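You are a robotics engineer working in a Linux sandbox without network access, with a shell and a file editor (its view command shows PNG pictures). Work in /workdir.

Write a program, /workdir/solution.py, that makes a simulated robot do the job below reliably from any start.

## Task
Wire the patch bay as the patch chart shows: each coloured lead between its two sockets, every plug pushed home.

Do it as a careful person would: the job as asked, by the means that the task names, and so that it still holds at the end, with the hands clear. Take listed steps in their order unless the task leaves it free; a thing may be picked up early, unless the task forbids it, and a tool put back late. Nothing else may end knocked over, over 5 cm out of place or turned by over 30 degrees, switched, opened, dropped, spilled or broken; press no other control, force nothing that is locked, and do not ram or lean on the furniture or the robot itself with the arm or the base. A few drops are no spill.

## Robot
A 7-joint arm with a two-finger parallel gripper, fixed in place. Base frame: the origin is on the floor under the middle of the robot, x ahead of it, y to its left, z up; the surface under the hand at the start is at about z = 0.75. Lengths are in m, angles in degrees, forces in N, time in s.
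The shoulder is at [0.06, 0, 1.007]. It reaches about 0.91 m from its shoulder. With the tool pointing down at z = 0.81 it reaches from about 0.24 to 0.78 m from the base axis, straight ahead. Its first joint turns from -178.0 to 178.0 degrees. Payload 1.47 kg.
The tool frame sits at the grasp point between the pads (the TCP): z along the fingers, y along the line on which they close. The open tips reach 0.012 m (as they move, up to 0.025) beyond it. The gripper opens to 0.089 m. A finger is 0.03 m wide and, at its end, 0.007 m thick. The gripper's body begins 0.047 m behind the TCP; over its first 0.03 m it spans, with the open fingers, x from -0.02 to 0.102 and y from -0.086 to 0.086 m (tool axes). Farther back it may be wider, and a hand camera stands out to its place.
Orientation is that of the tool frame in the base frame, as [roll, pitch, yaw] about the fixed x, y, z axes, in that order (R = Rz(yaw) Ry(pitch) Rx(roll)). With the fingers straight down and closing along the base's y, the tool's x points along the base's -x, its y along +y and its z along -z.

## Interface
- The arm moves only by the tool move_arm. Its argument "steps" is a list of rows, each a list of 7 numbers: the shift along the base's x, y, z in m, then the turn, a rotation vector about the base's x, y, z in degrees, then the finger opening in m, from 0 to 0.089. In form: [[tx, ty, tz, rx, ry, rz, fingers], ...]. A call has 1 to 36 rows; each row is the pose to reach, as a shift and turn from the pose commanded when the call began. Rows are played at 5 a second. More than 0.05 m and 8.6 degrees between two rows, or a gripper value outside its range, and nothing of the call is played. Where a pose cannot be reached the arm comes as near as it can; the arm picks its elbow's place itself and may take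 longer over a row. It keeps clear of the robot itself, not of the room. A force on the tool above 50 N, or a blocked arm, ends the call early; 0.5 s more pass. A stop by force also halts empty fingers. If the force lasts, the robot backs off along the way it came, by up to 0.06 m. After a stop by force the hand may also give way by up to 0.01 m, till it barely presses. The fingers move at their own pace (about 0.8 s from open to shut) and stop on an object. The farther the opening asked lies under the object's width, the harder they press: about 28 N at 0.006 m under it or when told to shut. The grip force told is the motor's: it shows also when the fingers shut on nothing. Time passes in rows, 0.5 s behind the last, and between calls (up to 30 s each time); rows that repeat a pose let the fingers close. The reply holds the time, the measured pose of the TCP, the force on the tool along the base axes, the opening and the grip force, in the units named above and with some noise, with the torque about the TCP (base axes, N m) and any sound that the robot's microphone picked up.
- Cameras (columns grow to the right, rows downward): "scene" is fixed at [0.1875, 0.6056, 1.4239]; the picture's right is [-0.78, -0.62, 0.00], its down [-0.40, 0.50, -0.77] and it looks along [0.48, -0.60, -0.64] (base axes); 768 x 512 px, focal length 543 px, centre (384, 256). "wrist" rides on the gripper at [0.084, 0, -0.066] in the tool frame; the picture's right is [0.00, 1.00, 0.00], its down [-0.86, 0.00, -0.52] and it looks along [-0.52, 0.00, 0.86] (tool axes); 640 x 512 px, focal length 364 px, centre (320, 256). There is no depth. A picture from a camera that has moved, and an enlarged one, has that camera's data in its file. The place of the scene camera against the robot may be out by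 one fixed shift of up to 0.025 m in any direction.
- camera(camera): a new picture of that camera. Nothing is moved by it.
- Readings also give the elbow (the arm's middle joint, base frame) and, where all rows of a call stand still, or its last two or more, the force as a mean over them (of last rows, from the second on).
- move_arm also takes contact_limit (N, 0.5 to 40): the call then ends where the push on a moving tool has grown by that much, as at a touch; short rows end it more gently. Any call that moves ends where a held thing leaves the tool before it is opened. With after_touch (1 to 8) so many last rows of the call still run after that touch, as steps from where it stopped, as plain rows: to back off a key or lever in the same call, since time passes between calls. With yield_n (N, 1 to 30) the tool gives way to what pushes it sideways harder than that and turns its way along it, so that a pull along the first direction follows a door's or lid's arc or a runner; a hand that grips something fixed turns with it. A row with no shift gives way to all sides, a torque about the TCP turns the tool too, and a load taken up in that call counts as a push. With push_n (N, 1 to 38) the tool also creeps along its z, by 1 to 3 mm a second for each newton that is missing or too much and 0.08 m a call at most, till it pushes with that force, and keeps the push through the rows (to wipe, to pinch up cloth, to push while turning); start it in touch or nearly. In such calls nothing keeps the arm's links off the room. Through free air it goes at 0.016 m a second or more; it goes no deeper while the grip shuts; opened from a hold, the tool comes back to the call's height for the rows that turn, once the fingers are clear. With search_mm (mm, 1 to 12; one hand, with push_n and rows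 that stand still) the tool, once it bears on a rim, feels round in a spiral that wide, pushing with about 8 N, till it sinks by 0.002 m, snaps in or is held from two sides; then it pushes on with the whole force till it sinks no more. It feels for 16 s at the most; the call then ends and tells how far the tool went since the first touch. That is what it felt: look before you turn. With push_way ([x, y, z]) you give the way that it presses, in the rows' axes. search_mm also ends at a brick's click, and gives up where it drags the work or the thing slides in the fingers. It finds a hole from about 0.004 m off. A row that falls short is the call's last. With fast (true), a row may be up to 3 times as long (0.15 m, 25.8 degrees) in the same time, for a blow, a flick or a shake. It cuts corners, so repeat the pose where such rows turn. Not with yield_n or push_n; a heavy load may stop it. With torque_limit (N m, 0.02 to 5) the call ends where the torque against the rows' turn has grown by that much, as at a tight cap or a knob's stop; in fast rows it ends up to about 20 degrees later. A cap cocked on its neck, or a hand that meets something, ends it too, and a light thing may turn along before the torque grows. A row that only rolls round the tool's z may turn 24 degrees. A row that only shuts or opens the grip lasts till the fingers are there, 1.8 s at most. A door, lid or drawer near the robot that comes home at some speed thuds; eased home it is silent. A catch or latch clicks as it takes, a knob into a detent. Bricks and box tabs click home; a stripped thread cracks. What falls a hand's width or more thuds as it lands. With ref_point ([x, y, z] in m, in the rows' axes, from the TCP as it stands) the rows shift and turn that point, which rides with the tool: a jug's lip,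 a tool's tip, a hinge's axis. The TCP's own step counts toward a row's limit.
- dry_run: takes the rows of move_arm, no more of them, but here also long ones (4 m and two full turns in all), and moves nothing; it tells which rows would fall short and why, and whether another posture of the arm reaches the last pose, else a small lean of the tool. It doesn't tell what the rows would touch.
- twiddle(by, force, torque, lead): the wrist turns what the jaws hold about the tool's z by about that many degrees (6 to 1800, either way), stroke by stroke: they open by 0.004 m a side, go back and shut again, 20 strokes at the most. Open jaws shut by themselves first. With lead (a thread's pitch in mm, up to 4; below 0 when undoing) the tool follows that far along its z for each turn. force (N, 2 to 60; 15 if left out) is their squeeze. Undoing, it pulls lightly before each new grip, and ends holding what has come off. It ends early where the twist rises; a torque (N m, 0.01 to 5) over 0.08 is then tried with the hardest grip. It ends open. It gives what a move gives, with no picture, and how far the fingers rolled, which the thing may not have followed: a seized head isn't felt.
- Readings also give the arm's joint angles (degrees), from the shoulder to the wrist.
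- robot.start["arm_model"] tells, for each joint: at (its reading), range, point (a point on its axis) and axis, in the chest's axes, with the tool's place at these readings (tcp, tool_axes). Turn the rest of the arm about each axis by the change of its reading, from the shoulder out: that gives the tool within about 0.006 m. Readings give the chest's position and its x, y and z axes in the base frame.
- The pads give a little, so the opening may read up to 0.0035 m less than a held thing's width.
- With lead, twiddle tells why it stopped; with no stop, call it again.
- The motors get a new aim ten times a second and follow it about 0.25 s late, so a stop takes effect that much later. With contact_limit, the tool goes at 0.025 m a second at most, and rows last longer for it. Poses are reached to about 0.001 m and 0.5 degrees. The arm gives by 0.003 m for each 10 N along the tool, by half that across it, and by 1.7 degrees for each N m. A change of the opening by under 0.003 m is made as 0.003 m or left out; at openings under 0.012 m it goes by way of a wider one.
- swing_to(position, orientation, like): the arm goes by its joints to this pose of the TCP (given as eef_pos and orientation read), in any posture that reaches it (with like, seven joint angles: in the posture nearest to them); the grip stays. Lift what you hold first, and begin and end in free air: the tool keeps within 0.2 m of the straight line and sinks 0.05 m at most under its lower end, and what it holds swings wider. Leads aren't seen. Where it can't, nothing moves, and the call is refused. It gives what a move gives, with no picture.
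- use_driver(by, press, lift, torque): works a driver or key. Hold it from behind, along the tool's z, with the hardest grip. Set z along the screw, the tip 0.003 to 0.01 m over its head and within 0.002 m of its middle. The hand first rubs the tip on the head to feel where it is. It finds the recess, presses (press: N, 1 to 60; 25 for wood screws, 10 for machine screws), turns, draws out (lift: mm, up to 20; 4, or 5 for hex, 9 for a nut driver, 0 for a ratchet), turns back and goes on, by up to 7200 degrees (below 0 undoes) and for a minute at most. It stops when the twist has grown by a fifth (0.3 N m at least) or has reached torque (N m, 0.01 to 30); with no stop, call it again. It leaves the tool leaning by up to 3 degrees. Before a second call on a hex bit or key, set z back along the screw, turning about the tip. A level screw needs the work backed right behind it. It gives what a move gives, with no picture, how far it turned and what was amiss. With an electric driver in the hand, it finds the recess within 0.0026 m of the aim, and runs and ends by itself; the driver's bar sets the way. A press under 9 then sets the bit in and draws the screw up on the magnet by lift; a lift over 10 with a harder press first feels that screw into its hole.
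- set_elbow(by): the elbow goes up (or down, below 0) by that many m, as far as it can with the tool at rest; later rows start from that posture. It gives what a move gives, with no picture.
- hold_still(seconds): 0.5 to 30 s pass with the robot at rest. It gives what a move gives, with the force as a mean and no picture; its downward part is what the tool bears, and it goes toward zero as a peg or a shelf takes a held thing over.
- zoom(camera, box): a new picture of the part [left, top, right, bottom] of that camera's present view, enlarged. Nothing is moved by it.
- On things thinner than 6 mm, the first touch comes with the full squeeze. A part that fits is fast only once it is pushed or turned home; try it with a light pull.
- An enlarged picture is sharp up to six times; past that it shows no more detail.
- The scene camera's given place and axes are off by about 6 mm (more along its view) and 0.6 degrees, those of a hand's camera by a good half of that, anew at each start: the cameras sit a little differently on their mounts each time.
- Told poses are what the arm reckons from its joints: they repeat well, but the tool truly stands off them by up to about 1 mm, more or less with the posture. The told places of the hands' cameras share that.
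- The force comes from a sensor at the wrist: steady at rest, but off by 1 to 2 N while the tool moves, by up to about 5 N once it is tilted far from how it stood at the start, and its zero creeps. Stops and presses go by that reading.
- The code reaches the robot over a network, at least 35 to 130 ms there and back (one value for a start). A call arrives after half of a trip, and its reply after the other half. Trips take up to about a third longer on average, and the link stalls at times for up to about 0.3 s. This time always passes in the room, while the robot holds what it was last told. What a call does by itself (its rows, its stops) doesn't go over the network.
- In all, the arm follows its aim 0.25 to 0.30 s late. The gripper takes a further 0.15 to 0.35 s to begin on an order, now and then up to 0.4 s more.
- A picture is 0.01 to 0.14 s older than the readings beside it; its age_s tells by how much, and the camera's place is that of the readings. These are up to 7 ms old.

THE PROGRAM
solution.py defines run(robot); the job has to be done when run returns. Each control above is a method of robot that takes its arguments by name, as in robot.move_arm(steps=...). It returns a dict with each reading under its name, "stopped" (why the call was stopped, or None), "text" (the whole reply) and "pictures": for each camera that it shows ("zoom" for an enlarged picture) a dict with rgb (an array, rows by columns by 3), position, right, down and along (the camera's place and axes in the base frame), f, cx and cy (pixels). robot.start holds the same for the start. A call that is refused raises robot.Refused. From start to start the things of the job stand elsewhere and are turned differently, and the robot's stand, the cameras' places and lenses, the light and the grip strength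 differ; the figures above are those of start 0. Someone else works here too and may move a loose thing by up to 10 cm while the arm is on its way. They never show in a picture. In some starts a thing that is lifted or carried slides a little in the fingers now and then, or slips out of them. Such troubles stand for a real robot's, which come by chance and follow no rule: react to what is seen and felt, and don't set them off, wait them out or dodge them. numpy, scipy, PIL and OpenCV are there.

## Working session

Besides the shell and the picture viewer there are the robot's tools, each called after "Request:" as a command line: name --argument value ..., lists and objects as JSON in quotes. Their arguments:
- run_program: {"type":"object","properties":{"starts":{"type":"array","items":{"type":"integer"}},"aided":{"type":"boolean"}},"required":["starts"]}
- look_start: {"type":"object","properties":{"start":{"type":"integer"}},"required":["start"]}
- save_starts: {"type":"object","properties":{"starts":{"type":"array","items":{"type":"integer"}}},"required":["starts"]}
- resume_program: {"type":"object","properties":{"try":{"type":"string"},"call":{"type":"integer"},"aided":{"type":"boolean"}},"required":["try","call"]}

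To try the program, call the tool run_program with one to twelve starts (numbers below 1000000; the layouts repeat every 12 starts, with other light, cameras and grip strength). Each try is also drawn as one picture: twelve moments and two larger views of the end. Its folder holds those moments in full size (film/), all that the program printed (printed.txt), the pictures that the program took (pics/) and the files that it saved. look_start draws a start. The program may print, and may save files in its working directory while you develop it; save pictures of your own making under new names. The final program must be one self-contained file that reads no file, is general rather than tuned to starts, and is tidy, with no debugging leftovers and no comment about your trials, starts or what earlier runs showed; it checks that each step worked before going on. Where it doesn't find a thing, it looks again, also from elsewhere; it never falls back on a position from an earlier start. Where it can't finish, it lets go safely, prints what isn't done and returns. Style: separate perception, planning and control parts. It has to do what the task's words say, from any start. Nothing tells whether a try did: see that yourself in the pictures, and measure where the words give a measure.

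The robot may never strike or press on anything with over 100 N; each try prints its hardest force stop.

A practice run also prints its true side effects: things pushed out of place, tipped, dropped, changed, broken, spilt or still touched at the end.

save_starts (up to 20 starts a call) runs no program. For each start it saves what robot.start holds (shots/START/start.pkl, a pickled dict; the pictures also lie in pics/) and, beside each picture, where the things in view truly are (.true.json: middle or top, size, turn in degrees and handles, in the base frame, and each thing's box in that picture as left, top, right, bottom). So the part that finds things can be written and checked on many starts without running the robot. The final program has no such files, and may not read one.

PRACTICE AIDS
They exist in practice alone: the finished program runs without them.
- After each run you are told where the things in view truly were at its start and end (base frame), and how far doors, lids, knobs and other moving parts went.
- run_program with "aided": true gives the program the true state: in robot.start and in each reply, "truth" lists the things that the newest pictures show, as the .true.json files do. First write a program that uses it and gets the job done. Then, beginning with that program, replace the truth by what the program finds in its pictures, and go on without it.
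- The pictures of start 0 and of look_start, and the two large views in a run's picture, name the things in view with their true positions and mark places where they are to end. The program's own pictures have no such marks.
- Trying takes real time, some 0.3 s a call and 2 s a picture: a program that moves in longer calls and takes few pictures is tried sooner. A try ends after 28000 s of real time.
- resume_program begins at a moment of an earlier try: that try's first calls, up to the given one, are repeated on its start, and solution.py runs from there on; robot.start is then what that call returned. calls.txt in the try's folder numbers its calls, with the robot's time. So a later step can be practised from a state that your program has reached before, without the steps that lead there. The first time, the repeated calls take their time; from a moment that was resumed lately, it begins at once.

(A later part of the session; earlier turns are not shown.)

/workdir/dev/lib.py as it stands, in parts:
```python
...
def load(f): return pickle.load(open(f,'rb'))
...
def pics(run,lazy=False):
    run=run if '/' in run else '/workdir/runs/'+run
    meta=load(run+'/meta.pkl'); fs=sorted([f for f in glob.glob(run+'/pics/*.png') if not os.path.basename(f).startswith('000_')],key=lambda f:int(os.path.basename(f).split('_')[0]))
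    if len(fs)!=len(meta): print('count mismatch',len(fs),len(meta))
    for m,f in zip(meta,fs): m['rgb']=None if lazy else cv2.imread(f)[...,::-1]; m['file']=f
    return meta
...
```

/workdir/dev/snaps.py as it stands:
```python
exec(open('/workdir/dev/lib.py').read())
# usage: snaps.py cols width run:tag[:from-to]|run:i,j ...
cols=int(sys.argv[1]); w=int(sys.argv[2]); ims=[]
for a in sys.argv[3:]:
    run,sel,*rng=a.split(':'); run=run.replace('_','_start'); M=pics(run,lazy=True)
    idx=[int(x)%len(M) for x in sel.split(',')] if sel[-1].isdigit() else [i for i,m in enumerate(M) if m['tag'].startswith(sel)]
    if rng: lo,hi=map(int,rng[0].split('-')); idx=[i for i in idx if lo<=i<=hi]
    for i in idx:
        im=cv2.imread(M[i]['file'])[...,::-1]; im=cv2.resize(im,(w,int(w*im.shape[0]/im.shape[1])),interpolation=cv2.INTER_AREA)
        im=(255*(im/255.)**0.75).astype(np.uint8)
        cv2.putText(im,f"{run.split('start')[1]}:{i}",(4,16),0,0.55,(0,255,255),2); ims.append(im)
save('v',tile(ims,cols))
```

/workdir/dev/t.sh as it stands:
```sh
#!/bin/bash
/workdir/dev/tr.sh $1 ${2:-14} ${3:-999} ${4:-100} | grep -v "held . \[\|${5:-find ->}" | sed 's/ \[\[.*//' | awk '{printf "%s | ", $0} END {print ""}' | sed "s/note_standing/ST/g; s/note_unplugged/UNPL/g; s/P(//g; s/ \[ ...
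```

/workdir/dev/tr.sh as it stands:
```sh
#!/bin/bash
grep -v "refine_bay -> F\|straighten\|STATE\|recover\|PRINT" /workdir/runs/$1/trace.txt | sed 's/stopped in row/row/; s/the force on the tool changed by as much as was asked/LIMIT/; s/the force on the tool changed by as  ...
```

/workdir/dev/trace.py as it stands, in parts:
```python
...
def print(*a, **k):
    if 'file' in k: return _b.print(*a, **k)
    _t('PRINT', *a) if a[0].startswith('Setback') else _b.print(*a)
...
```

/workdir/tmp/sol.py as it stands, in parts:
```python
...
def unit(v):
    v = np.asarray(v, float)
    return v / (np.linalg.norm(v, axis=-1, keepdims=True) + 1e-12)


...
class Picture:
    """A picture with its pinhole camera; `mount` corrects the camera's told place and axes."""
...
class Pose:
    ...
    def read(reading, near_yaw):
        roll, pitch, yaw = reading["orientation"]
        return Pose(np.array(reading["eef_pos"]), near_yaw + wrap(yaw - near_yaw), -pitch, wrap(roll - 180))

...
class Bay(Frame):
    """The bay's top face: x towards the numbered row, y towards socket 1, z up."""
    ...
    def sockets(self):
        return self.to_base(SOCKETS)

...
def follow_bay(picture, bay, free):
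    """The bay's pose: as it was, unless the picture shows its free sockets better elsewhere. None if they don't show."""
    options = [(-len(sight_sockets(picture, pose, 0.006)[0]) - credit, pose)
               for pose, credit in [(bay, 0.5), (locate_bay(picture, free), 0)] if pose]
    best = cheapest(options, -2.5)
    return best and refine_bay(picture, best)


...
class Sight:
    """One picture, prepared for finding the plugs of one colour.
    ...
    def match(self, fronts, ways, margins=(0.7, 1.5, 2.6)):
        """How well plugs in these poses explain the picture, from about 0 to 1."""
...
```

View /workdir/tmp/v.png

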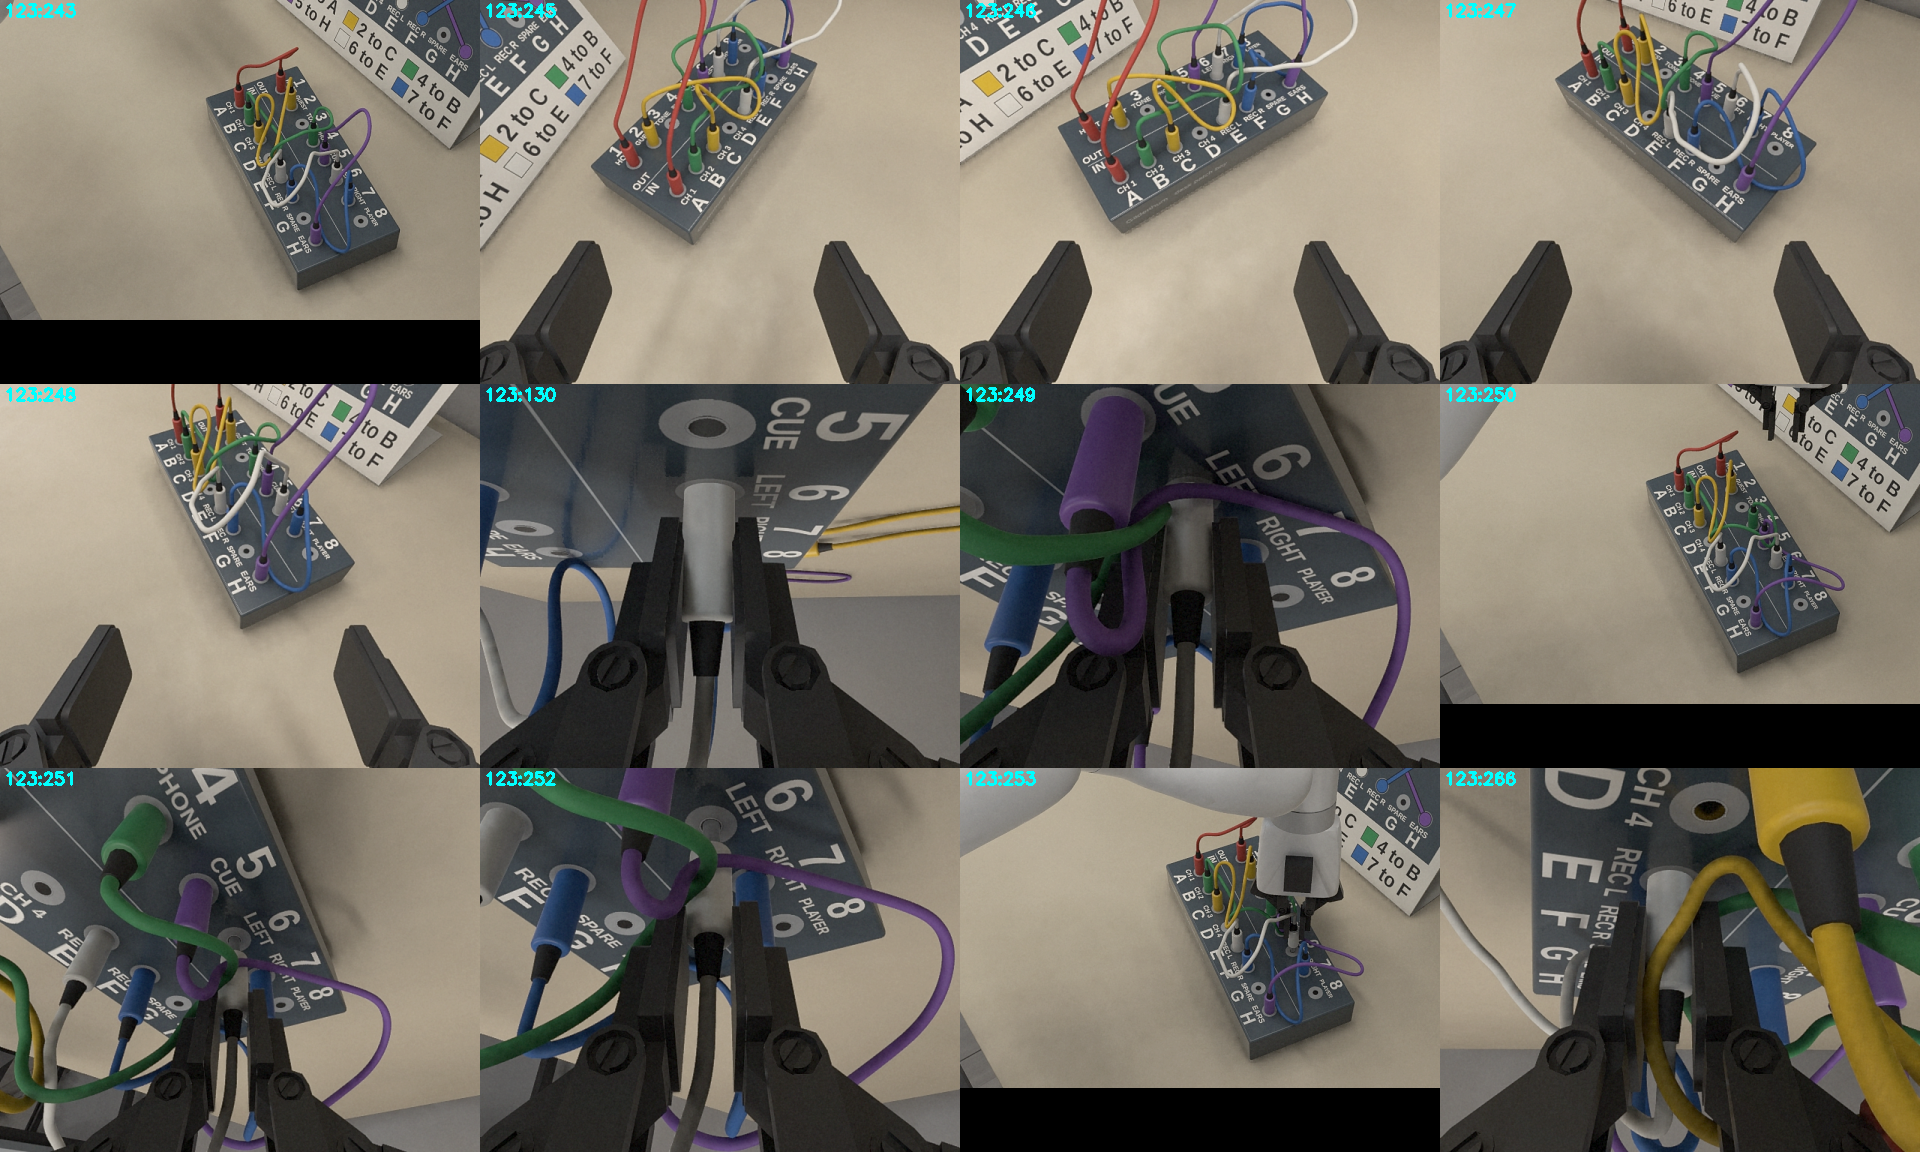

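```bash
cd /workdir && ls runs/048_start123 | grep -v state; cat > tmp/q.py <<'EOF'
import re,glob,collections
import numpy as np
H=[];S=collections.Counter()
for d in sorted(glob.glob('runs/0[234]*_start*')):
    if int(d[5:8])<25: continue
    try: L=open(d+'/log.txt').read().splitlines()
    except Exception as e: continue
    for i,l in enumerate(L):
        m=re.match(r'-- HEIGHT (\d+) (\S+)(.*)',l)
        if m:
            prev=[x for x in L[max(i-6,0):i]]
            H.append((d[5:],int(m[1]),float(m[2]),any('snap' in x for x in prev),'None' in L[i-1],m[3]))
        m=re.search(r'standing_height -> (\S+)',l)
        if m:
            S[m[1]]+=1
            if m[1] not in('0.0000','None'): print(d,m[1],L[i+1][:50])
print(S, len(H))
h=np.array([x[2] for x in H]); print(np.histogram(h,[-5,-1,0,0.5,1,1.5,2,2.6,5,8,20]))
for x in H:
    if x[2]>1.25 or not x[3] or x[4]: print(x)
EOF
python3 tmp/q.py
```

```text
calls.txt
film
film.png
meta.pkl
moves.txt
pics
printed.txt
solution.py
trace.txt
Counter() 0
(array([0, 0, 0, 0, 0, 0, 0, 0, 0, 0]), array([-5. , -1. ,  0. ,  0.5,  1. ,  1.5,  2. ,  2.6,  5. ,  8. , 20. ]))
```

```bash
cd /workdir && sed -i 's#/log.txt#/moves.txt#' tmp/q.py && python3 tmp/q.py | cut -c1-110
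```

```text
runs/030_start76 0.0050 --    standing_height -> None
runs/030_start76 0.0050 --    standing_height -> 0.0000
runs/036_start101 0.0030 -- note_standing 8 red 0.0030
runs/043_start118 0.0030 -- note_standing 3 green 0.0030
runs/048_start123 0.0040 -- note_standing 5 white 0.0040
runs/048_start128 0.0020 --    standing_height -> 0.0000
Counter({'0.0000': 623, 'None': 199, '0.0050': 2, '0.0030': 2, '0.0040': 1, '0.0020': 1}) 813
(array([  1, 209, 500,  76,  12,   8,   5,   2,   0,   0]), array([-5. , -1. ,  0. ,  0.5,  1. ,  1.5,  2. ,  
('025_start67', 15, 1.4, True, False, '')
('030_start78', 15, 1.3, True, False, '')
('030_start82', 8, 1.5, True, False, ' 0.813')
('030_start83', 0, 1.6, True, False, ' 0.813')
('031_start86', 10, 1.6, True, False, '')
('031_start90', 15, 1.9, True, False, '')
('031_start92', 15, 2.0, True, False, '')
('031_start92', 15, 1.5, True, False, '')
('036_start101', 8, 0.4, False, False, '')
('036_start103', 15, 1.6, True, False, '')
('043_start112', 15, 1.7, True, False, '')
('043_start115', 15, 2.2, True, False, '')
('043_start118', 15, 1.6, True, False, '')
('043_start118', 3, 2.6, False, False, '')
('043_start119', 15, 2.4, True, False, '')
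('043_start119', 0, 1.4, True, False, '')
('048_start121', 15, 2.2, True, False, '')
('048_start123', 15, 1.3, True, False, '')
('048_start123', 5, 2.7, False, False, '')
('048_start123', 12, 1.2, False, False, '')
('048_start129', 15, 2.1, True, False, '')
```

```bash
cd /workdir && grep -E "HEIGHT .* 0\.8(1[4-9]|2)" runs/*/moves.txt | head; grep -E "HEIGHT [0-9]+ ([3-9]|[1-9][0-9])\." runs/*/moves.txt | head -20; grep -B5 -E "HEIGHT [0-9]+ ([3-6])\." runs/*/moves.txt | cut -c1-220 | head -30; grep -B22 -A3 "HEIGHT 15 2.4" runs/043_start119/moves.txt | cut -c1-170 | tail -14
```

```text
runs/020_start48/moves.txt:-- HEIGHT 13 5.6 0.818
runs/020_start50/moves.txt:-- HEIGHT 13 1.0 0.814
runs/020_start59/moves.txt:-- HEIGHT 13 1.1 0.814
runs/020_start48/moves.txt:-- HEIGHT 13 5.6 0.818
runs/020_start48/moves.txt-319.7 34 move_arm {'steps': 14, 'push_n': 21.68, 'push_way': [0, 0, -1], 'yield_n': 1} [0.584, -0.1027, 0.8369] [-179.4, 35.7, 102.8] [-1.2, 0.1, 22.0] 0.0136 [-32.0, 24.4, 35.2, 117.2, -64.5, 
runs/020_start48/moves.txt-321.9 34 move_arm {'steps': 8, 'push_n': 26.68, 'push_way': [0, 0, -1], 'yield_n': 1} [0.5843, -0.1026, 0.8365] [-178.7, 35.7, 103.1] [1.9, 0.2, 24.2] 0.0136 [-31.7, 24.8, 35.2, 116.7, -64.2, 5
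runs/020_start48/moves.txt-324.2 34 move_arm {'steps': 8, 'push_n': 1.0, 'push_way': [0, 0, -1], 'yield_n': 1} [0.5843, -0.1028, 0.837] [-178.7, 35.5, 103.2] [1.4, 1.3, 1.5] 0.0136 [-31.7, 24.5, 35.0, 116.8, -63.8, 56.5,
runs/020_start48/moves.txt-None 35 zoom {'camera': 'wrist', 'box': [160, 190, 480, 446]} None None None None None ['2.00 times; it has an f, cx and cy of its own']
runs/020_start48/moves.txt---    held 2 [  1.2   0.1 -11.9] 0.3
runs/020_start48/moves.txt:-- HEIGHT 13 5.6 0.818
--    held 2 [ 0.1 -0.  -0.3] 0.1 s26
-- note_standing 15 purple 0.0123
1135.1 96 move_arm {'steps': 3} [0.6112, -0.0978, 0.8436] [179.0, 27.8, 100.2] [-0.1, 0.0, 0.9] 0.0205 [4.9, 22.7, -7.7, 112.6, -36.1, 43.5, -76.2] ['mean force: [-0.05, 
1137.3 96 move_arm {'steps': 8, 'contact_limit': 7} [0.6158, -0.1124, 0.8524] [180.0, 25.0, 115.2] [0.2, 0.3, 0.7] 0.0205 [-1.2, 19.8, -5.3, 116.1, -34.6, 35.8, -94.3] 
1138.5 96 move_arm {'steps': 3} [0.6156, -0.1123, 0.8526] [180.0, 25.1, 115.4] [0.0, 0.0, 0.3] 0.0205 [-1.2, 19.7, -5.3, 116.2, -34.8, 35.7, -94.2] ['mean force: [0.02, 0
1140.7 96 move_arm {'steps': 3} [0.6153, -0.1127, 0.8526] [-179.9, 25.1, 115.4] [-1.3, -0.7, 0.6] 0.0141 [-1.1, 19.7, -5.3, 116.1, -34.8, 35.9, -94.3] ['mean force: [-0.6
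1144.0 96 move_arm {'steps': 14, 'push_n': 23.31, 'push_way': [0, 0, -1], 'yield_n': 1} [0.6145, -0.1127, 0.8412] [179.5, 25.5, 115.2] [-0.5, -0.9, 22.8] 0.0141 [-1.0, 20
1146.2 96 move_arm {'steps': 8, 'push_n': 1.31, 'push_way': [0, 0, -1], 'yield_n': 1} [0.6144, -0.1127, 0.8413] [179.6, 25.3, 115.4] [3.4, 0.9, 1.4] 0.0141 [-1.1, 20.6, -
None 97 zoom {'camera': 'wrist', 'box': [220, 180, 420, 510]} None None None None None ['1.55 times; it has an f, cx and cy of its own']
--    held 2 [ 5.  -0.6 -3.9] 0.5 s26
-- HEIGHT 15 2.4
1147.8 97 move_arm {'steps': 3} [0.6115, -0.1142, 0.8394] [-179.9, 25.2, 115.1] [0.2, 0.3, 1.2] 0.0205 [-1.1, 20.7, -5.8, 117.1, -36.2, 34.1, -92.6] ['mean force: [1.19, 
1149.8 97 move_arm {'steps': 4, 'contact_limit': 7} [0.6055, -0.1009, 0.8708] [-179.8, 25.3, 115.2] [0.1, 0.1, 0.3] 0.0205 [-0.3, 16.1, -4.6, 117.9, -34.5, 38.3, -93.7] 
1157.0 97 move_arm {'steps': 17, 'contact_limit': 7} [0.5744, -0.0371, 1.0202] [-179.9, 25.3, 115.2] [0.3, 0.1, 0.4] 0.0205 [4.3, 0.2, 0.7, 112.5, -27.3, 61.1, -98.1] 
```

```bash
cd /workdir && dev/t.sh 030_start76 14 999 70 | sed 's/ dr-\?[0-9]\+//g; s/| #[0-9]* find_bay //g; s/| #[0-9]* sh None //g' | cut -c1-3500; grep -c pop runs/030_start76/moves.txt; grep -l "pop" runs/0[2-4]*/moves.txt
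```

```text
#14 move_lead blue [0.660 -0.310 0.756] az-151 | #19 insert_first blue [0.435 -0.052 0.757] az83 | #25 ST 6 blue 0.011 | #26 HEIGHT 6 0.5 0.813 | #28 insert_second blue [0.439 -0.096 0.760] az111 | #32 REGRIP 3 [-2.9 -0. -0.4] 2.5 s34 | #35 ST 13 blue 0.011 | #36 HEIGHT 13 0.5 0.813 | #38 move_lead white [0.608 0.316 0.764] az-179 | #43 insert_first white [0.422 0.022 0.758] az94 | #49 ST 5 white 0.011 | #50 HEIGHT 5 0.0 0.813 | #52 insert_second white [0.396 -0.048 0.764] az138 | #56 REGRIP 3 [3.5 0. -1.8] 11.5 s25 | #61 clear_hole [0.547 -0.065 0.804] | #64 SETBACK row 5: LIMIT [insert_second, insert, enter, move] | #67 insert_second white [0.394 -0.061 0.763] az137 | #71 REGRIP 3 [3.2 0. -3.] 11.4 s25 | #74 ST 12 white 0.021 | #75 HEIGHT 12 0.2 0.813 | #77 move_lead purple [0.496 -0.420 0.757] az177 | #82 insert_first purple [0.425 0.058 0.757] az101 | #88 ST 4 purple 0.012 | #89 HEIGHT 4 0.6 | #91 insert_second purple [0.39 -0.017 0.759] az150 | #95 REGRIP 3 [5. 0. -2.5] 12.5 s24 | #96 REGRIP 3 [2.2 0. -2.7] 6.8 s30 | #99 ST 15 purple 0.015 | #100 HEIGHT 15 1.2 | #102 move_lead green [0.415 0.266 0.756] az-142 | #107 insert_first green [0.431 0.095 0.757] az99 | #113 ST 3 green 0.011 | #114 HEIGHT 3 0.4 0.813 | #116 insert_second green [0.416 0.022 0.756] az134 | #120 REGRIP 3 [5.7 0. 2.1] 9.8 s27 | #123 ST 9 green 0.012 | #124 HEIGHT 9 0.3 0.813 | #126 move_lead yellow [0.521 -0.297 0.758] az156 | #131 insert_first yellow [0.435 0.165 0.757] az99 | #137 ST 1 yellow 0.010 | #138 HEIGHT 1 0.1 0.813 | #140 insert_second yellow [0.409 0.091 0.757] az142 | #144 REGRIP 3 [0.2 0. -4.5] 9.6 s27 | #147 ST 10 yellow 0.012 | #148 HEIGHT 10 0.0 0.813 | #150 move_lead red [0.654 0.219 0.758] az-177 | #155 insert_first red [0.438 0.202 0.757] az101 | #161 ST 0 red 0.011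 | #162 HEIGHT 0 0.2 0.813 | #164 insert_second red [0.461 0.131 0.758] az153 | #168 REGRIP 3 [-0.1 -0. 1.3] 2.4 s34 | #171 ST 8 red 0.012 | #172 HEIGHT 8 0.8 0.813 | #173 inspect | #178 sh 0.005 | #178 UNPL 8 | #178 sh 0.000 | #178 sh 0.000 | #178 sh 0.000 | #178 sh 0.000 | #178 sh 0.000 | #178 sh 0.000 | #178 sh 0.000 | #178 sh 0.000 | #178 sh 0.000 | #178 sh 0.000 | #178 inspect -> True | #179 insert_second red [0.445 0.066 0.759] az152 | #183 REGRIP 3 [4.1 -0. 6.8] 2.7 s34 | #186 ST 8 red 0.011 | #187 HEIGHT 8 0.6 0.813 | #188 inspect | #193 sh 0.005 | #193 sh 0.000 | #193 sh 0.000 | #193 sh 0.000 | #193 sh 0.000 | #193 sh 0.000 | #193 sh 0.000 | #193 sh 0.000 | #193 sh 0.000 | #193 sh 0.000 | #193 sh 0.000 | #193 sh 0.000 | #193 inspect -> False | #193 END 12 home 1 setbacks 1635.1 | 
1
runs/020_start51/moves.txt
runs/025_start60/moves.txt
runs/025_start61/moves.txt
runs/025_start62/moves.txt
runs/025_start63/moves.txt
runs/025_start64/moves.txt
runs/025_start65/moves.txt
runs/025_start68/moves.txt
runs/026_start67/moves.txt
runs/028_start63/moves.txt
runs/030_start76/moves.txt
runs/030_start79/moves.txt
runs/030_start81/moves.txt
runs/031_start92/moves.txt
runs/031_start93/moves.txt
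runs/036_start103/moves.txt
runs/036_start105/moves.txt
runs/043_start111/moves.txt
runs/043_start117/moves.txt
runs/043_start118/moves.txt
runs/048_start123/moves.txt
runs/048_start129/moves.txt
```

```bash
cd /workdir && grep -B3 -A2 pop runs/030_start76/moves.txt | cut -c1-420 | sed 's/\[[-0-9., ]*\] \[.mean/[mean/'; ls runs/030_start76/pics | tail -3; python3 - <<'EOF'
import pickle
m=pickle.load(open('runs/030_start76/meta.pkl','rb'))
print(m[-1].keys())
for k in (172,174,178,187,193):
    t=m[k].get('truth')
    print(k,[x['centre'] for x in t or [] if x['name']=='red plug'])
EOF
```

```text
1504.7 172 move_arm {'steps': 7, 'contact_limit': 8} [0.5627, 0.1131, 0.8878] [179.9, 35.6, 83.7] [1.1, -0.5, -0.2] 0.0204 [25.1, 27.1, 0.5, 96.4, -30.5, 78.8, -46.1] 
None 173 zoom {'camera': 'scene', 'box': [227, 146, 633, 416]} None None None None None ['1.89 times; it has an f, cx and cy of its own']
-- inspect
1509.4 173 move_arm {'steps': 19} [0.4385, -0.0007, 1.0788] [179.8, -20.1, 0.0] [0.8, 0.4, 0.0] 0.0204 [4.8, -35.8, -3.7, 137.0, -3.4, 58.7, 2.7] ['heard: pop, thud']
-- find_bay
1510.8 173 move_arm {'steps': 4} [0.4982, -0.0007, 1.1195] [179.7, -35.0, 0.1] [0.7, 0.6, 0.0] 0.0204 [mean force: [1.41, 0.46, 0.58]']
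751_wrist.png
753_wrist.json
753_wrist.png
dict_keys(['position', 'right', 'down', 'along', 'f', 'cx', 'cy', 'age_s', 'eef_pos', 'orientation', 'grip_width', 'time_s', 'truth', 'tag', 'mount', 'colour', 'paper', 'name', 'bay', 'colours'])
172 [[0.626, 0.071, 0.813], [0.56, 0.078, 0.813]]
174 [[0.613, 0.077, 0.818], [0.452, 0.062, 0.763]]
178 [[0.613, 0.077, 0.818], [0.452, 0.062, 0.763]]
187 [[0.614, 0.076, 0.818], [0.548, 0.08, 0.813]]
193 [[0.614, 0.076, 0.818], [0.548, 0.08, 0.813]]
```

```bash
cd /workdir && sed -n 60,135p src/d_plugs.py; cat dev/lib.py | head -50; grep -l standing_height dev/*.py
```

```text
    """How much each pixel has the given colour, from 0 to 1."""
    smooth = cv2.GaussianBlur(picture.rgb.astype(np.float32), (0, 0), 0.7)
    light = smooth.max(2) / np.percentile(smooth[::8, ::8].max(2), 90)
    wanted = chroma(rgb) - chroma(paper)
    if norm(wanted) < 0.3:
        warm, green = np.moveaxis(chroma(smooth) - chroma(rgb), -1, 0)
        warm -= np.clip(np.percentile(warm[light > 0.6], 60), 0.1, 0.2)
        tint = ramp(warm, -0.045, -0.115) * ramp(warm, -0.4, -0.28) * ramp(abs(green), 0.12, 0.05) * ramp(light, 0.3, 0.5)
    else:
        seen = chroma(smooth) - chroma(paper)
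        along = seen @ unit(wanted)
        tint = ramp(along / norm(wanted), 0.27, 0.5) * ramp(along / (norm(seen) + 1e-6), 0.86, 0.95) * ramp(light, 0.1, 0.2)
    return tint.astype(np.float32)


class Sight:
    """One picture, prepared for finding the plugs of one colour.

    Probes are laid out round a plug in millimetres as (along its axis, across it, bulge of a rim, along its image)."""

    OUTLINE = np.array([[s, 7 * side, 0, 0, 0, side, 0, 0] for s in (-3, -9, -16, -23, -29) for side in (-1, 1)]
                       + [[0, 5.2 * side, 4.7, 0, 0, 0, 0, 1] for side in (-1, 1)] * 2
                       + [[-33.5, 4.8 * side, -3.5, 0, 0, 0, 0, -1] for side in (-1, 1)] * 2).reshape(-1, 2, 4)
    CORE = np.array([[s, w, 0, 0] for s in (-7, -14, -21, -27) for w in (-2.5, 2.5)])
    SLEEVE = np.array([[s, w, -2, 0] for s in (-39, -43) for w in (-1.8, 1.8)])
    RINGS = np.array([[s, w, 0, 0] for s in (15.8, 18.3, 20.8, 23.3, 25.8) for w in (-1.8, 0, 1.8)])

    def __init__(self, picture, rgb, paper):
        self.picture = picture
        self.tint = tint_map(picture, rgb, paper)
        self.light = np.log(picture.rgb.max(2).astype(np.float32) + 8)

    def pixels(self, fronts, ways, probes):
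        """Where the probes appear for each of many poses."""
        view = unit(fronts - self.picture.origin)
        across = unit(np.cross(ways, view))
        along = np.cross(view, across)
        slant = np.abs((ways * view).sum(-1, keepdims=True))
        return self.picture.project(fronts[:, None] + probes @ np.stack([ways, across, slant * along, along], 1) / 1000)

    def match(self, fronts, ways, margins=(0.7, 1.5, 2.6)):
        """How well plugs in these poses explain the picture, from about 0 to 1."""
        def probe(image, probes):
            return sample(image, self.pixels(fronts, ways, probes))

        edge, outward = self.OUTLINE[:, 0], self.OUTLINE[:, 1]
        inner, outer = (probe(self.tint, np.vstack([edge + side * m * outward for m in margins])) for side in (-1, 1))
        core = probe(self.tint, self.CORE).mean(1)
        sleeve = ramp(probe(self.light, self.CORE).mean(1, keepdims=True) - probe(self.light, self.SLEEVE), 0.2, 0.9).mean(1)
        shaft = probe(self.light, self.RINGS).reshape(-1, 5, 3).mean(2)
        rings = ramp(np.minimum(shaft[:, :3:2], shaft[:, 2::2]) - shaft[:, 1::2], 0, 0.3).mean(1)
        in_view = self.picture.contains(self.picture.project(fronts - 0.017 * ways), 5)
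        side_on = ramp(np.abs((unit(fronts - self.picture.origin) * ways).sum(1)), 1.2, 0.75)
        return (inner - outer).mean(1) * (0.5 + 0.5 * core) * (0.6 + 0.4 * sleeve + 0.15 * rings) * in_view * side_on

    def seeds(self):
        """Pixels in the middle of coloured areas about as wide as a barrel."""
        depth = cv2.distanceTransform(np.uint8(cv2.blur(self.tint, (3, 3)) > 0.5), cv2.DIST_L2, 5)
        rows, columns = np.nonzero((depth >= 2.5) & (depth > ndimage.maximum_filter(depth, 7) - 0.3))
        pixels, widths = np.c_[columns, rows], depth[rows, columns]
        places = self.picture.on_level(pixels, LYING_Z)
        sizes = widths * self.picture.depth(places) / self.picture.f / BARREL_RADIUS
        chosen = []
        for k in sorted(np.flatnonzero((sizes > 0.6) & (sizes < 2.5) & (places[:, 0] > 0.15)), key=lambda k: -widths[k]):
            if not chosen or norm(pixels[chosen] - pixels[k]).min() > 2 * widths[k]:
                chosen.append(k)
        return pixels[chosen]

    def first_guess(self, pixel):
        """The best of a coarse set of poses whose barrel covers the pixel."""
        levels = [self.picture.on_level(pixel, LYING_Z + height) for height in (0, 0.055)]
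        ways = [turn(UP, yaw) @ turn([0, 1, 0], droop)[:, 0] for droop in (0, 35, 65) for yaw in range(0, 360, 15)]
        ways = np.repeat(ways, 5, 0)
        fronts = np.vstack([level + ways * np.resize(np.linspace(0.007, 0.027, 5), (len(ways), 1)) for level in levels])
        ways = np.vstack([ways] * len(levels))
        scores = self.match(fronts, ways, margins=(2.6,)) + plausibility(fronts, ways)
import glob,pickle,sys,os,time
for f in sorted(glob.glob('/workdir/src/*.py')): exec(compile(open(f).read(),f,'exec'))
def load(f): return pickle.load(open(f,'rb'))
def save(name,rgb): cv2.imwrite(f'/workdir/tmp/{name}.png',np.ascontiguousarray(np.clip(rgb,0,255).astype(np.uint8)[...,::-1]) if rgb.ndim==3 else np.clip(rgb,0,255).astype(np.uint8))
def tile(ims,cols):
    h=max(i.shape[0] for i in ims); w=max(i.shape[1] for i in ims)
    ims=[np.dstack([i]*3) if i.ndim==2 else i for i in ims]
    ims=[np.pad(i,((0,h-i.shape[0]),(0,w-i.shape[1]),(0,0))) for i in ims]; ims+=[ims[0]*0]*(-len(ims)%cols)
    return np.vstack([np.hstack(ims[i:i+cols]) for i in range(0,len(ims),cols)])
np.set_printoptions(suppress=True,precision=4,linewidth=170)
def pics(run,lazy=False):
    run=run if '/' in run else '/workdir/runs/'+run
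    meta=load(run+'/meta.pkl'); fs=sorted([f for f in glob.glob(run+'/pics/*.png') if not os.path.basename(f).startswith('000_')],key=lambda f:int(os.path.basename(f).split('_')[0]))
    if len(fs)!=len(meta): print('count mismatch',len(fs),len(meta))
    for m,f in zip(meta,fs): m['rgb']=None if lazy else cv2.imread(f)[...,::-1]; m['file']=f
    return meta
def scene(run):
    import json
    d=json.load(open(f'/workdir/runs/{run}/pics/000_scene.json')); d['rgb']=cv2.imread(f'/workdir/runs/{run}/pics/000_scene.png')[...,::-1]; return d
def true_plugs(truth):
    out=[]
    for t in truth or []:
        if t['name'].endswith(' plug'):
            ti=np.radians(t.get('tilt',0)); d=heading(t['yaw']+90)*np.sin(ti)+UP*np.cos(ti); out.append((t['name'].split()[0],np.array(t['centre'])-0.008*d,-d))
    return out
NAMES=['red','yellow','green','purple','white','blue']
def draw(im,P,pl,col=(0,255,255),txt=None):
    side=unit(np.cross(pl.way,pl.front-P.origin))
    o=[(30,3.2),(0,3.2),(0,7),(-34,7),(-34,4),(-46,3)]; o=o+[(s,-w) for s,w in o[::-1]]
    px=P.project(np.array([pl.front+s/1e3*pl.way+w/1e3*side for s,w in o]))
    if np.abs(px).max()>5000: return
    cv2.polylines(im,[np.int32(px*16)],True,col,1,cv2.LINE_AA,4)
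    if txt: cv2.putText(im,txt,tuple(np.int32(px[0])),0,0.45,col)
class _U(pickle.Unpickler):
    def persistent_load(s,n): return globals()[n]
def state(run,n): return _U(open(f"/workdir/runs/{run.replace('_','_start')}/state{n}.pkl",'rb')).load()
def mk(p,az,dr=0): return Plug(np.array(p,float),turn(UP,az)@turn([0,1,0],dr)[:,0])
dev/trace.py
```

```bash
cd /workdir && cat > dev/t14.py <<'EOF'
exec(open('dev/lib.py').read())
import re
from multiprocessing import Pool
heights = np.arange(-0.002, 0.026, 0.001)
def curves(a):
    run,n=a
    meta=pics(run,True); ms=meta[n-4:n+1]
    for m in ms: m['rgb']=cv2.imread(m['file'])[...,::-1]
    m=ms[-1]; P=[Picture(x,m['mount']) for x in ms]
    bay=follow_bay(P[0],Bay(*m['bay']),[2,7,11,14]) or Bay(*m['bay'])
    ways = unit(np.array(list(itertools.product(*[(-0.12, -0.06, 0, 0.06, 0.12)] * 2, [-1.0]))))
    out={}
    for rgb,ss in zip(m['colours'],[(0,8),(1,10),(3,9),(4,15),(5,12),(6,13)]):
        S=[Sight(p,rgb,m['paper']) for p in P[1:]]
        for s in ss: out[run,n,s]=np.array([[x.match(bay.sockets[s]-h*ways,ways) for h in heights] for x in S])
    return out
jobs=[]
for f in sorted(glob.glob('runs/0[34]*/trace.txt')):
    m=re.search(r'#(\d+) +inspect ->',open(f).read())
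    if m and int(f[5:8]) in (30,31,36,43,48): jobs.append((f.split('/')[1],int(m[1])))
R={}
with Pool(8) as p:
    for o in p.map(curves,jobs): R.update(o)
pickle.dump(R,open('tmp/curves.pkl','wb')); print(len(jobs))
np.set_printoptions(precision=2)
for k,c in R.items():
    c=c.max(2); s=np.sort(c,0)[-2:].mean(0)+0.05*(np.abs(heights)<1e-6)
    if heights[s.argmax()]>0.0015 and s.max()>0.4: print(k); print(c[:,1:10])
EOF
nproc; python3 dev/t14.py
```

```text
2
54
('030_start76', 178, 0)
[[0.52 0.51 0.56 0.47 0.49 0.52 0.49 0.48 0.49]
 [0.59 0.66 0.71 0.74 0.77 0.77 0.83 0.84 0.72]
 [0.35 0.39 0.44 0.44 0.46 0.45 0.47 0.5  0.47]
 [0.51 0.59 0.7  0.82 0.81 0.82 0.91 0.88 0.72]]
('030_start77', 169, 1)
[[0.39 0.38 0.34 0.31 0.31 0.29 0.3  0.28 0.25]
 [0.38 0.38 0.38 0.38 0.38 0.35 0.3  0.27 0.22]
 [0.38 0.44 0.42 0.43 0.49 0.46 0.44 0.44 0.42]
 [0.74 0.72 0.75 0.81 0.83 0.79 0.68 0.53 0.47]]
('030_start82', 167, 8)
[[0.28 0.28 0.27 0.27 0.27 0.27 0.27 0.27 0.27]
 [0.36 0.32 0.32 0.34 0.35 0.35 0.31 0.26 0.23]
 [0.53 0.51 0.56 0.58 0.57 0.51 0.51 0.46 0.49]
 [0.38 0.4  0.43 0.46 0.45 0.46 0.44 0.37 0.3 ]]
('030_start82', 167, 10)
[[0.41 0.43 0.43 0.41 0.39 0.41 0.41 0.41 0.4 ]
 [0.37 0.35 0.34 0.34 0.35 0.32 0.29 0.28 0.26]
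 [0.53 0.5  0.52 0.56 0.48 0.43 0.45 0.45 0.41]
 [0.47 0.5  0.54 0.58 0.57 0.56 0.51 0.49 0.46]]
('031_start84', 168, 0)
[[0.45 0.46 0.47 0.46 0.47 0.46 0.45 0.45 0.45]
 [0.54 0.51 0.46 0.45 0.43 0.4  0.38 0.38 0.35]
 [0.54 0.59 0.61 0.62 0.56 0.54 0.51 0.45 0.39]
 [0.64 0.63 0.62 0.71 0.75 0.68 0.57 0.49 0.42]]
('031_start84', 168, 1)
[[0.49 0.47 0.47 0.5  0.49 0.51 0.53 0.47 0.45]
 [0.51 0.49 0.52 0.5  0.5  0.49 0.47 0.49 0.47]
 [0.77 0.77 0.77 0.83 0.8  0.67 0.68 0.65 0.58]
 [0.75 0.76 0.75 0.84 0.79 0.79 0.72 0.58 0.42]]
('031_start84', 168, 3)
[[0.23 0.26 0.22 0.22 0.25 0.24 0.23 0.22 0.25]
 [0.15 0.18 0.19 0.18 0.17 0.14 0.14 0.14 0.14]
 [0.69 0.6  0.66 0.69 0.58 0.57 0.57 0.57 0.54]
 [0.29 0.29 0.3  0.32 0.29 0.26 0.27 0.27 0.24]]
('031_start94', 216, 0)
[[0.42 0.43 0.43 0.44 0.43 0.4  0.41 0.4  0.38]
 [0.54 0.56 0.59 0.6  0.56 0.55 0.53 0.51 0.5 ]
 [0.65 0.65 0.7  0.72 0.67 0.6  0.55 0.51 0.43]
 [0.49 0.48 0.47 0.45 0.42 0.41 0.4  0.34 0.27]]
('036_start100', 162, 0)
[[0.69 0.72 0.69 0.69 0.67 0.61 0.58 0.59 0.54]
 [0.72 0.69 0.74 0.74 0.65 0.68 0.61 0.52 0.45]
 [0.22 0.23 0.24 0.26 0.24 0.25 0.22 0.17 0.13]
 [0.69 0.71 0.8  0.83 0.73 0.68 0.57 0.44 0.36]]
('036_start100', 162, 8)
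[[0.52 0.54 0.54 0.51 0.5  0.49 0.47 0.44 0.42]
 [0.58 0.61 0.59 0.59 0.55 0.53 0.47 0.45 0.45]
 [0.65 0.66 0.75 0.78 0.75 0.77 0.72 0.63 0.52]
 [0.56 0.52 0.59 0.6  0.62 0.56 0.42 0.32 0.29]]
('036_start101', 162, 8)
[[0.47 0.45 0.47 0.46 0.43 0.41 0.41 0.42 0.43]
 [0.41 0.42 0.4  0.4  0.43 0.42 0.41 0.43 0.42]
 [0.57 0.62 0.66 0.76 0.77 0.63 0.59 0.57 0.47]
 [0.56 0.53 0.55 0.6  0.62 0.54 0.44 0.33 0.27]]
('036_start106', 164, 8)
[[0.43 0.44 0.44 0.43 0.43 0.44 0.45 0.43 0.39]
 [0.53 0.49 0.53 0.52 0.52 0.5  0.5  0.5  0.48]
 [0.67 0.68 0.77 0.84 0.8  0.67 0.57 0.45 0.38]
 [0.44 0.46 0.51 0.51 0.45 0.37 0.32 0.3  0.3 ]]
('036_start107', 182, 8)
[[0.44 0.46 0.47 0.47 0.46 0.45 0.44 0.42 0.39]
 [0.52 0.58 0.53 0.58 0.57 0.52 0.51 0.51 0.49]
 [0.68 0.66 0.7  0.77 0.79 0.71 0.59 0.47 0.4 ]
 [0.42 0.42 0.43 0.48 0.49 0.44 0.36 0.29 0.26]]
('036_start107', 182, 1)
[[0.7  0.67 0.66 0.72 0.72 0.64 0.6  0.6  0.59]
 [0.54 0.53 0.57 0.53 0.55 0.45 0.35 0.29 0.25]
 [0.63 0.65 0.69 0.7  0.72 0.72 0.67 0.59 0.45]
 [0.57 0.58 0.63 0.64 0.69 0.71 0.72 0.64 0.51]]
('036_start96', 182, 9)
[[0.48 0.45 0.46 0.46 0.47 0.45 0.4  0.4  0.4 ]
 [0.44 0.46 0.46 0.47 0.45 0.44 0.42 0.41 0.42]
 [0.65 0.71 0.69 0.74 0.7  0.62 0.57 0.54 0.45]
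 [0.55 0.51 0.54 0.6  0.58 0.51 0.45 0.39 0.35]]
('036_start99', 179, 9)
[[0.55 0.53 0.5  0.5  0.53 0.52 0.44 0.45 0.45]
 [0.47 0.48 0.52 0.55 0.45 0.44 0.44 0.41 0.34]
 [0.71 0.74 0.78 0.86 0.79 0.69 0.74 0.72 0.55]
 [0.41 0.42 0.43 0.41 0.36 0.28 0.23 0.23 0.2 ]]
('043_start112', 162, 0)
[[0.61 0.62 0.67 0.63 0.63 0.61 0.56 0.54 0.5 ]
 [0.7  0.7  0.75 0.73 0.69 0.62 0.53 0.49 0.44]
 [0.17 0.17 0.2  0.18 0.21 0.21 0.19 0.17 0.15]
 [0.74 0.72 0.82 0.85 0.69 0.53 0.45 0.39 0.34]]
('043_start115', 180, 8)
[[0.44 0.46 0.47 0.47 0.46 0.48 0.49 0.45 0.43]
 [0.48 0.52 0.5  0.51 0.52 0.51 0.5  0.47 0.43]
 [0.6  0.57 0.63 0.69 0.72 0.65 0.58 0.48 0.39]
 [0.27 0.27 0.26 0.27 0.26 0.24 0.23 0.22 0.2 ]]
('043_start115', 180, 1)
[[0.67 0.66 0.65 0.68 0.65 0.67 0.63 0.57 0.51]
 [0.6  0.62 0.67 0.66 0.66 0.65 0.59 0.49 0.4 ]
 [0.64 0.63 0.71 0.74 0.7  0.75 0.72 0.63 0.5 ]
 [0.47 0.46 0.51 0.52 0.52 0.52 0.54 0.53 0.48]]
('043_start115', 180, 10)
[[0.59 0.6  0.61 0.63 0.64 0.6  0.55 0.55 0.56]
 [0.51 0.55 0.56 0.56 0.55 0.55 0.53 0.5  0.47]
 [0.62 0.64 0.66 0.73 0.72 0.68 0.65 0.61 0.54]
 [0.32 0.35 0.35 0.39 0.4  0.43 0.42 0.35 0.28]]
('043_start115', 180, 3)
[[0.56 0.58 0.58 0.6  0.59 0.54 0.49 0.42 0.37]
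 [0.14 0.16 0.16 0.16 0.16 0.15 0.13 0.11 0.09]
 [0.43 0.46 0.49 0.51 0.47 0.47 0.48 0.44 0.35]
 [0.55 0.52 0.56 0.58 0.63 0.63 0.58 0.51 0.44]]
('043_start115', 180, 9)
[[0.46 0.48 0.5  0.48 0.47 0.46 0.45 0.44 0.4 ]
 [0.48 0.51 0.5  0.49 0.53 0.52 0.48 0.47 0.45]
 [0.56 0.61 0.66 0.65 0.69 0.71 0.67 0.64 0.55]
 [0.3  0.33 0.36 0.38 0.4  0.36 0.32 0.27 0.2 ]]
('043_start115', 180, 6)
[[0.5  0.52 0.55 0.56 0.56 0.53 0.49 0.45 0.41]
 [0.35 0.32 0.36 0.37 0.36 0.39 0.39 0.34 0.3 ]
 [0.11 0.11 0.11 0.11 0.11 0.1  0.1  0.09 0.08]
 [0.46 0.44 0.46 0.5  0.46 0.47 0.45 0.43 0.39]]
('043_start116', 171, 1)
[[0.58 0.57 0.63 0.64 0.61 0.57 0.57 0.57 0.55]
 [0.6  0.56 0.56 0.54 0.52 0.55 0.55 0.49 0.41]
 [0.47 0.5  0.51 0.49 0.52 0.55 0.55 0.49 0.4 ]
 [0.67 0.68 0.72 0.78 0.78 0.71 0.58 0.48 0.41]]
('043_start116', 171, 10)
[[0.61 0.63 0.61 0.6  0.63 0.63 0.6  0.51 0.43]
 [0.55 0.54 0.57 0.59 0.57 0.53 0.49 0.5  0.51]
 [0.74 0.71 0.7  0.77 0.82 0.7  0.69 0.72 0.68]
 [0.73 0.74 0.79 0.74 0.79 0.8  0.73 0.58 0.48]]
('043_start116', 171, 9)
[[0.47 0.5  0.5  0.51 0.51 0.49 0.49 0.47 0.46]
 [0.51 0.49 0.51 0.48 0.46 0.46 0.46 0.46 0.45]
 [0.69 0.71 0.74 0.76 0.75 0.79 0.68 0.58 0.49]
 [0.63 0.65 0.72 0.74 0.7  0.6  0.55 0.49 0.41]]
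('043_start118', 163, 8)
[[0.44 0.44 0.42 0.41 0.41 0.39 0.36 0.37 0.38]
 [0.47 0.46 0.45 0.44 0.42 0.41 0.41 0.39 0.37]
 [0.71 0.67 0.76 0.82 0.81 0.69 0.58 0.47 0.39]
 [0.47 0.47 0.47 0.44 0.37 0.32 0.29 0.27 0.25]]
('043_start118', 163, 3)
[[0.21 0.21 0.21 0.2  0.18 0.16 0.13 0.12 0.14]
 [0.06 0.07 0.08 0.08 0.08 0.08 0.09 0.09 0.09]
 [0.43 0.43 0.46 0.52 0.52 0.47 0.48 0.46 0.37]
 [0.67 0.65 0.68 0.74 0.77 0.72 0.63 0.54 0.47]]
('048_start121', 176, 9)
[[0.49 0.52 0.51 0.51 0.5  0.47 0.45 0.45 0.45]
 [0.49 0.46 0.45 0.46 0.44 0.43 0.44 0.44 0.4 ]
 [0.7  0.74 0.79 0.8  0.74 0.64 0.65 0.61 0.55]
 [0.6  0.66 0.66 0.72 0.7  0.63 0.54 0.46 0.4 ]]
('048_start122', 164, 8)
[[0.41 0.4  0.4  0.41 0.42 0.42 0.42 0.42 0.4 ]
 [0.43 0.49 0.47 0.45 0.47 0.45 0.43 0.42 0.43]
 [0.61 0.67 0.74 0.75 0.78 0.72 0.57 0.47 0.4 ]
 [0.49 0.53 0.58 0.6  0.53 0.44 0.37 0.34 0.32]]
('048_start122', 164, 3)
[[0.73 0.73 0.73 0.81 0.77 0.66 0.67 0.67 0.64]
 [0.63 0.62 0.62 0.65 0.61 0.62 0.65 0.58 0.5 ]
 [0.45 0.48 0.47 0.47 0.46 0.44 0.39 0.34 0.32]
 [0.41 0.45 0.47 0.47 0.51 0.53 0.53 0.49 0.49]]
('048_start122', 164, 9)
[[0.42 0.45 0.48 0.46 0.47 0.46 0.45 0.45 0.42]
 [0.45 0.46 0.47 0.44 0.44 0.43 0.44 0.43 0.42]
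 [0.63 0.66 0.7  0.73 0.68 0.67 0.6  0.54 0.46]
 [0.55 0.57 0.61 0.66 0.66 0.58 0.46 0.4  0.36]]
('048_start122', 164, 15)
[[0.75 0.72 0.8  0.85 0.8  0.68 0.54 0.44 0.38]
 [0.81 0.79 0.8  0.8  0.74 0.62 0.49 0.41 0.35]
 [0.5  0.49 0.48 0.49 0.43 0.43 0.43 0.42 0.42]
 [0.4  0.42 0.44 0.4  0.4  0.4  0.4  0.39 0.39]]
('048_start123', 248, 0)
[[0.69 0.68 0.66 0.69 0.67 0.66 0.63 0.63 0.59]
 [0.5  0.48 0.51 0.57 0.57 0.6  0.59 0.57 0.52]
 [0.44 0.47 0.45 0.48 0.44 0.38 0.36 0.3  0.26]
 [0.31 0.31 0.33 0.32 0.35 0.34 0.28 0.22 0.19]]
('048_start123', 248, 1)
[[0.65 0.71 0.69 0.67 0.75 0.75 0.65 0.62 0.64]
 [0.37 0.38 0.41 0.42 0.42 0.41 0.38 0.34 0.3 ]
 [0.23 0.27 0.27 0.27 0.26 0.22 0.17 0.16 0.15]
 [0.5  0.53 0.54 0.58 0.63 0.63 0.59 0.51 0.43]]
('048_start123', 248, 5)
[[0.43 0.46 0.54 0.58 0.64 0.69 0.72 0.62 0.55]
 [0.48 0.48 0.44 0.45 0.51 0.47 0.43 0.45 0.42]
 [0.33 0.34 0.31 0.27 0.26 0.28 0.29 0.31 0.31]
 [0.44 0.43 0.41 0.39 0.41 0.43 0.44 0.41 0.38]]
('048_start125', 170, 4)
[[0.7  0.68 0.72 0.76 0.73 0.63 0.52 0.44 0.38]
 [0.22 0.23 0.24 0.23 0.21 0.2  0.17 0.16 0.15]
 [0.39 0.4  0.43 0.44 0.43 0.36 0.28 0.22 0.17]
 [0.41 0.41 0.43 0.4  0.36 0.37 0.4  0.4  0.35]]
('048_start126', 179, 9)
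[[0.51 0.51 0.5  0.49 0.5  0.5  0.46 0.45 0.44]
 [0.49 0.49 0.51 0.47 0.47 0.48 0.48 0.46 0.44]
 [0.75 0.76 0.81 0.83 0.7  0.67 0.68 0.62 0.53]
 [0.65 0.61 0.66 0.74 0.74 0.64 0.53 0.46 0.39]]
('048_start127', 174, 3)
[[0.4  0.38 0.4  0.41 0.42 0.42 0.37 0.32 0.28]
 [0.18 0.16 0.15 0.12 0.1  0.07 0.06 0.05 0.04]
 [0.49 0.52 0.52 0.49 0.54 0.49 0.42 0.41 0.38]
 [0.65 0.65 0.7  0.76 0.8  0.76 0.65 0.62 0.53]]
('048_start128', 171, 8)
[[0.42 0.42 0.39 0.36 0.36 0.36 0.33 0.32 0.31]
 [0.38 0.37 0.39 0.39 0.4  0.4  0.41 0.43 0.41]
 [0.77 0.77 0.87 0.89 0.75 0.67 0.63 0.55 0.42]
 [0.76 0.74 0.81 0.87 0.81 0.67 0.55 0.47 0.42]]
('048_start130', 162, 8)
[[0.46 0.44 0.45 0.43 0.41 0.4  0.41 0.4  0.36]
 [0.5  0.46 0.46 0.44 0.45 0.42 0.4  0.4  0.4 ]
 [0.71 0.73 0.82 0.88 0.84 0.68 0.56 0.46 0.41]
 [0.51 0.52 0.55 0.5  0.41 0.35 0.32 0.32 0.3 ]]
('048_start130', 162, 4)
[[0.34 0.36 0.35 0.31 0.27 0.22 0.2  0.17 0.14]
 [0.54 0.54 0.6  0.66 0.63 0.57 0.61 0.56 0.52]
 [0.28 0.3  0.27 0.24 0.23 0.18 0.14 0.13 0.09]
 [0.65 0.68 0.68 0.67 0.58 0.57 0.56 0.47 0.39]]
('048_start131', 181, 1)
[[0.71 0.69 0.68 0.75 0.76 0.63 0.6  0.61 0.6 ]
 [0.47 0.46 0.5  0.49 0.46 0.45 0.39 0.35 0.31]
 [0.77 0.79 0.84 0.83 0.84 0.8  0.72 0.64 0.51]
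 [0.7  0.75 0.73 0.82 0.83 0.77 0.67 0.51 0.44]]
```

```bash
cd /workdir && grep STATE runs/048_start123/trace.txt | tr '\n' ' ' | sed 's/ STATE /:/g' | cut -c1-400; python3 dev/snaps.py 5 384 048_123:33,64,66,69,75,81,94,100,111,117,122,166 048_129:61,75,79,189,191,207,222,236
```

```text
#13:34 #18:73 #24:98 #33:133 #35:159 #40:180 #45:202 #54:238 #64:285 #69:308 #70:315 #81:365 #82:370 #89:395 #100:441 #101:446 #117:503 #122:528 #131:566 #142:617 #147:641 #156:680 #166:730 #171:755 #176:778 #185:815 #195:861 #200:889 #209:928 #219:976 #224:1000 #233:1038 #248:1113 #250:1130 #253:1152 #256:1170 #257:1181 #258:1192 #259:1203 #260:1214 #261:1225 #262:1236 #263:1247 #264:1258 #265:12
```

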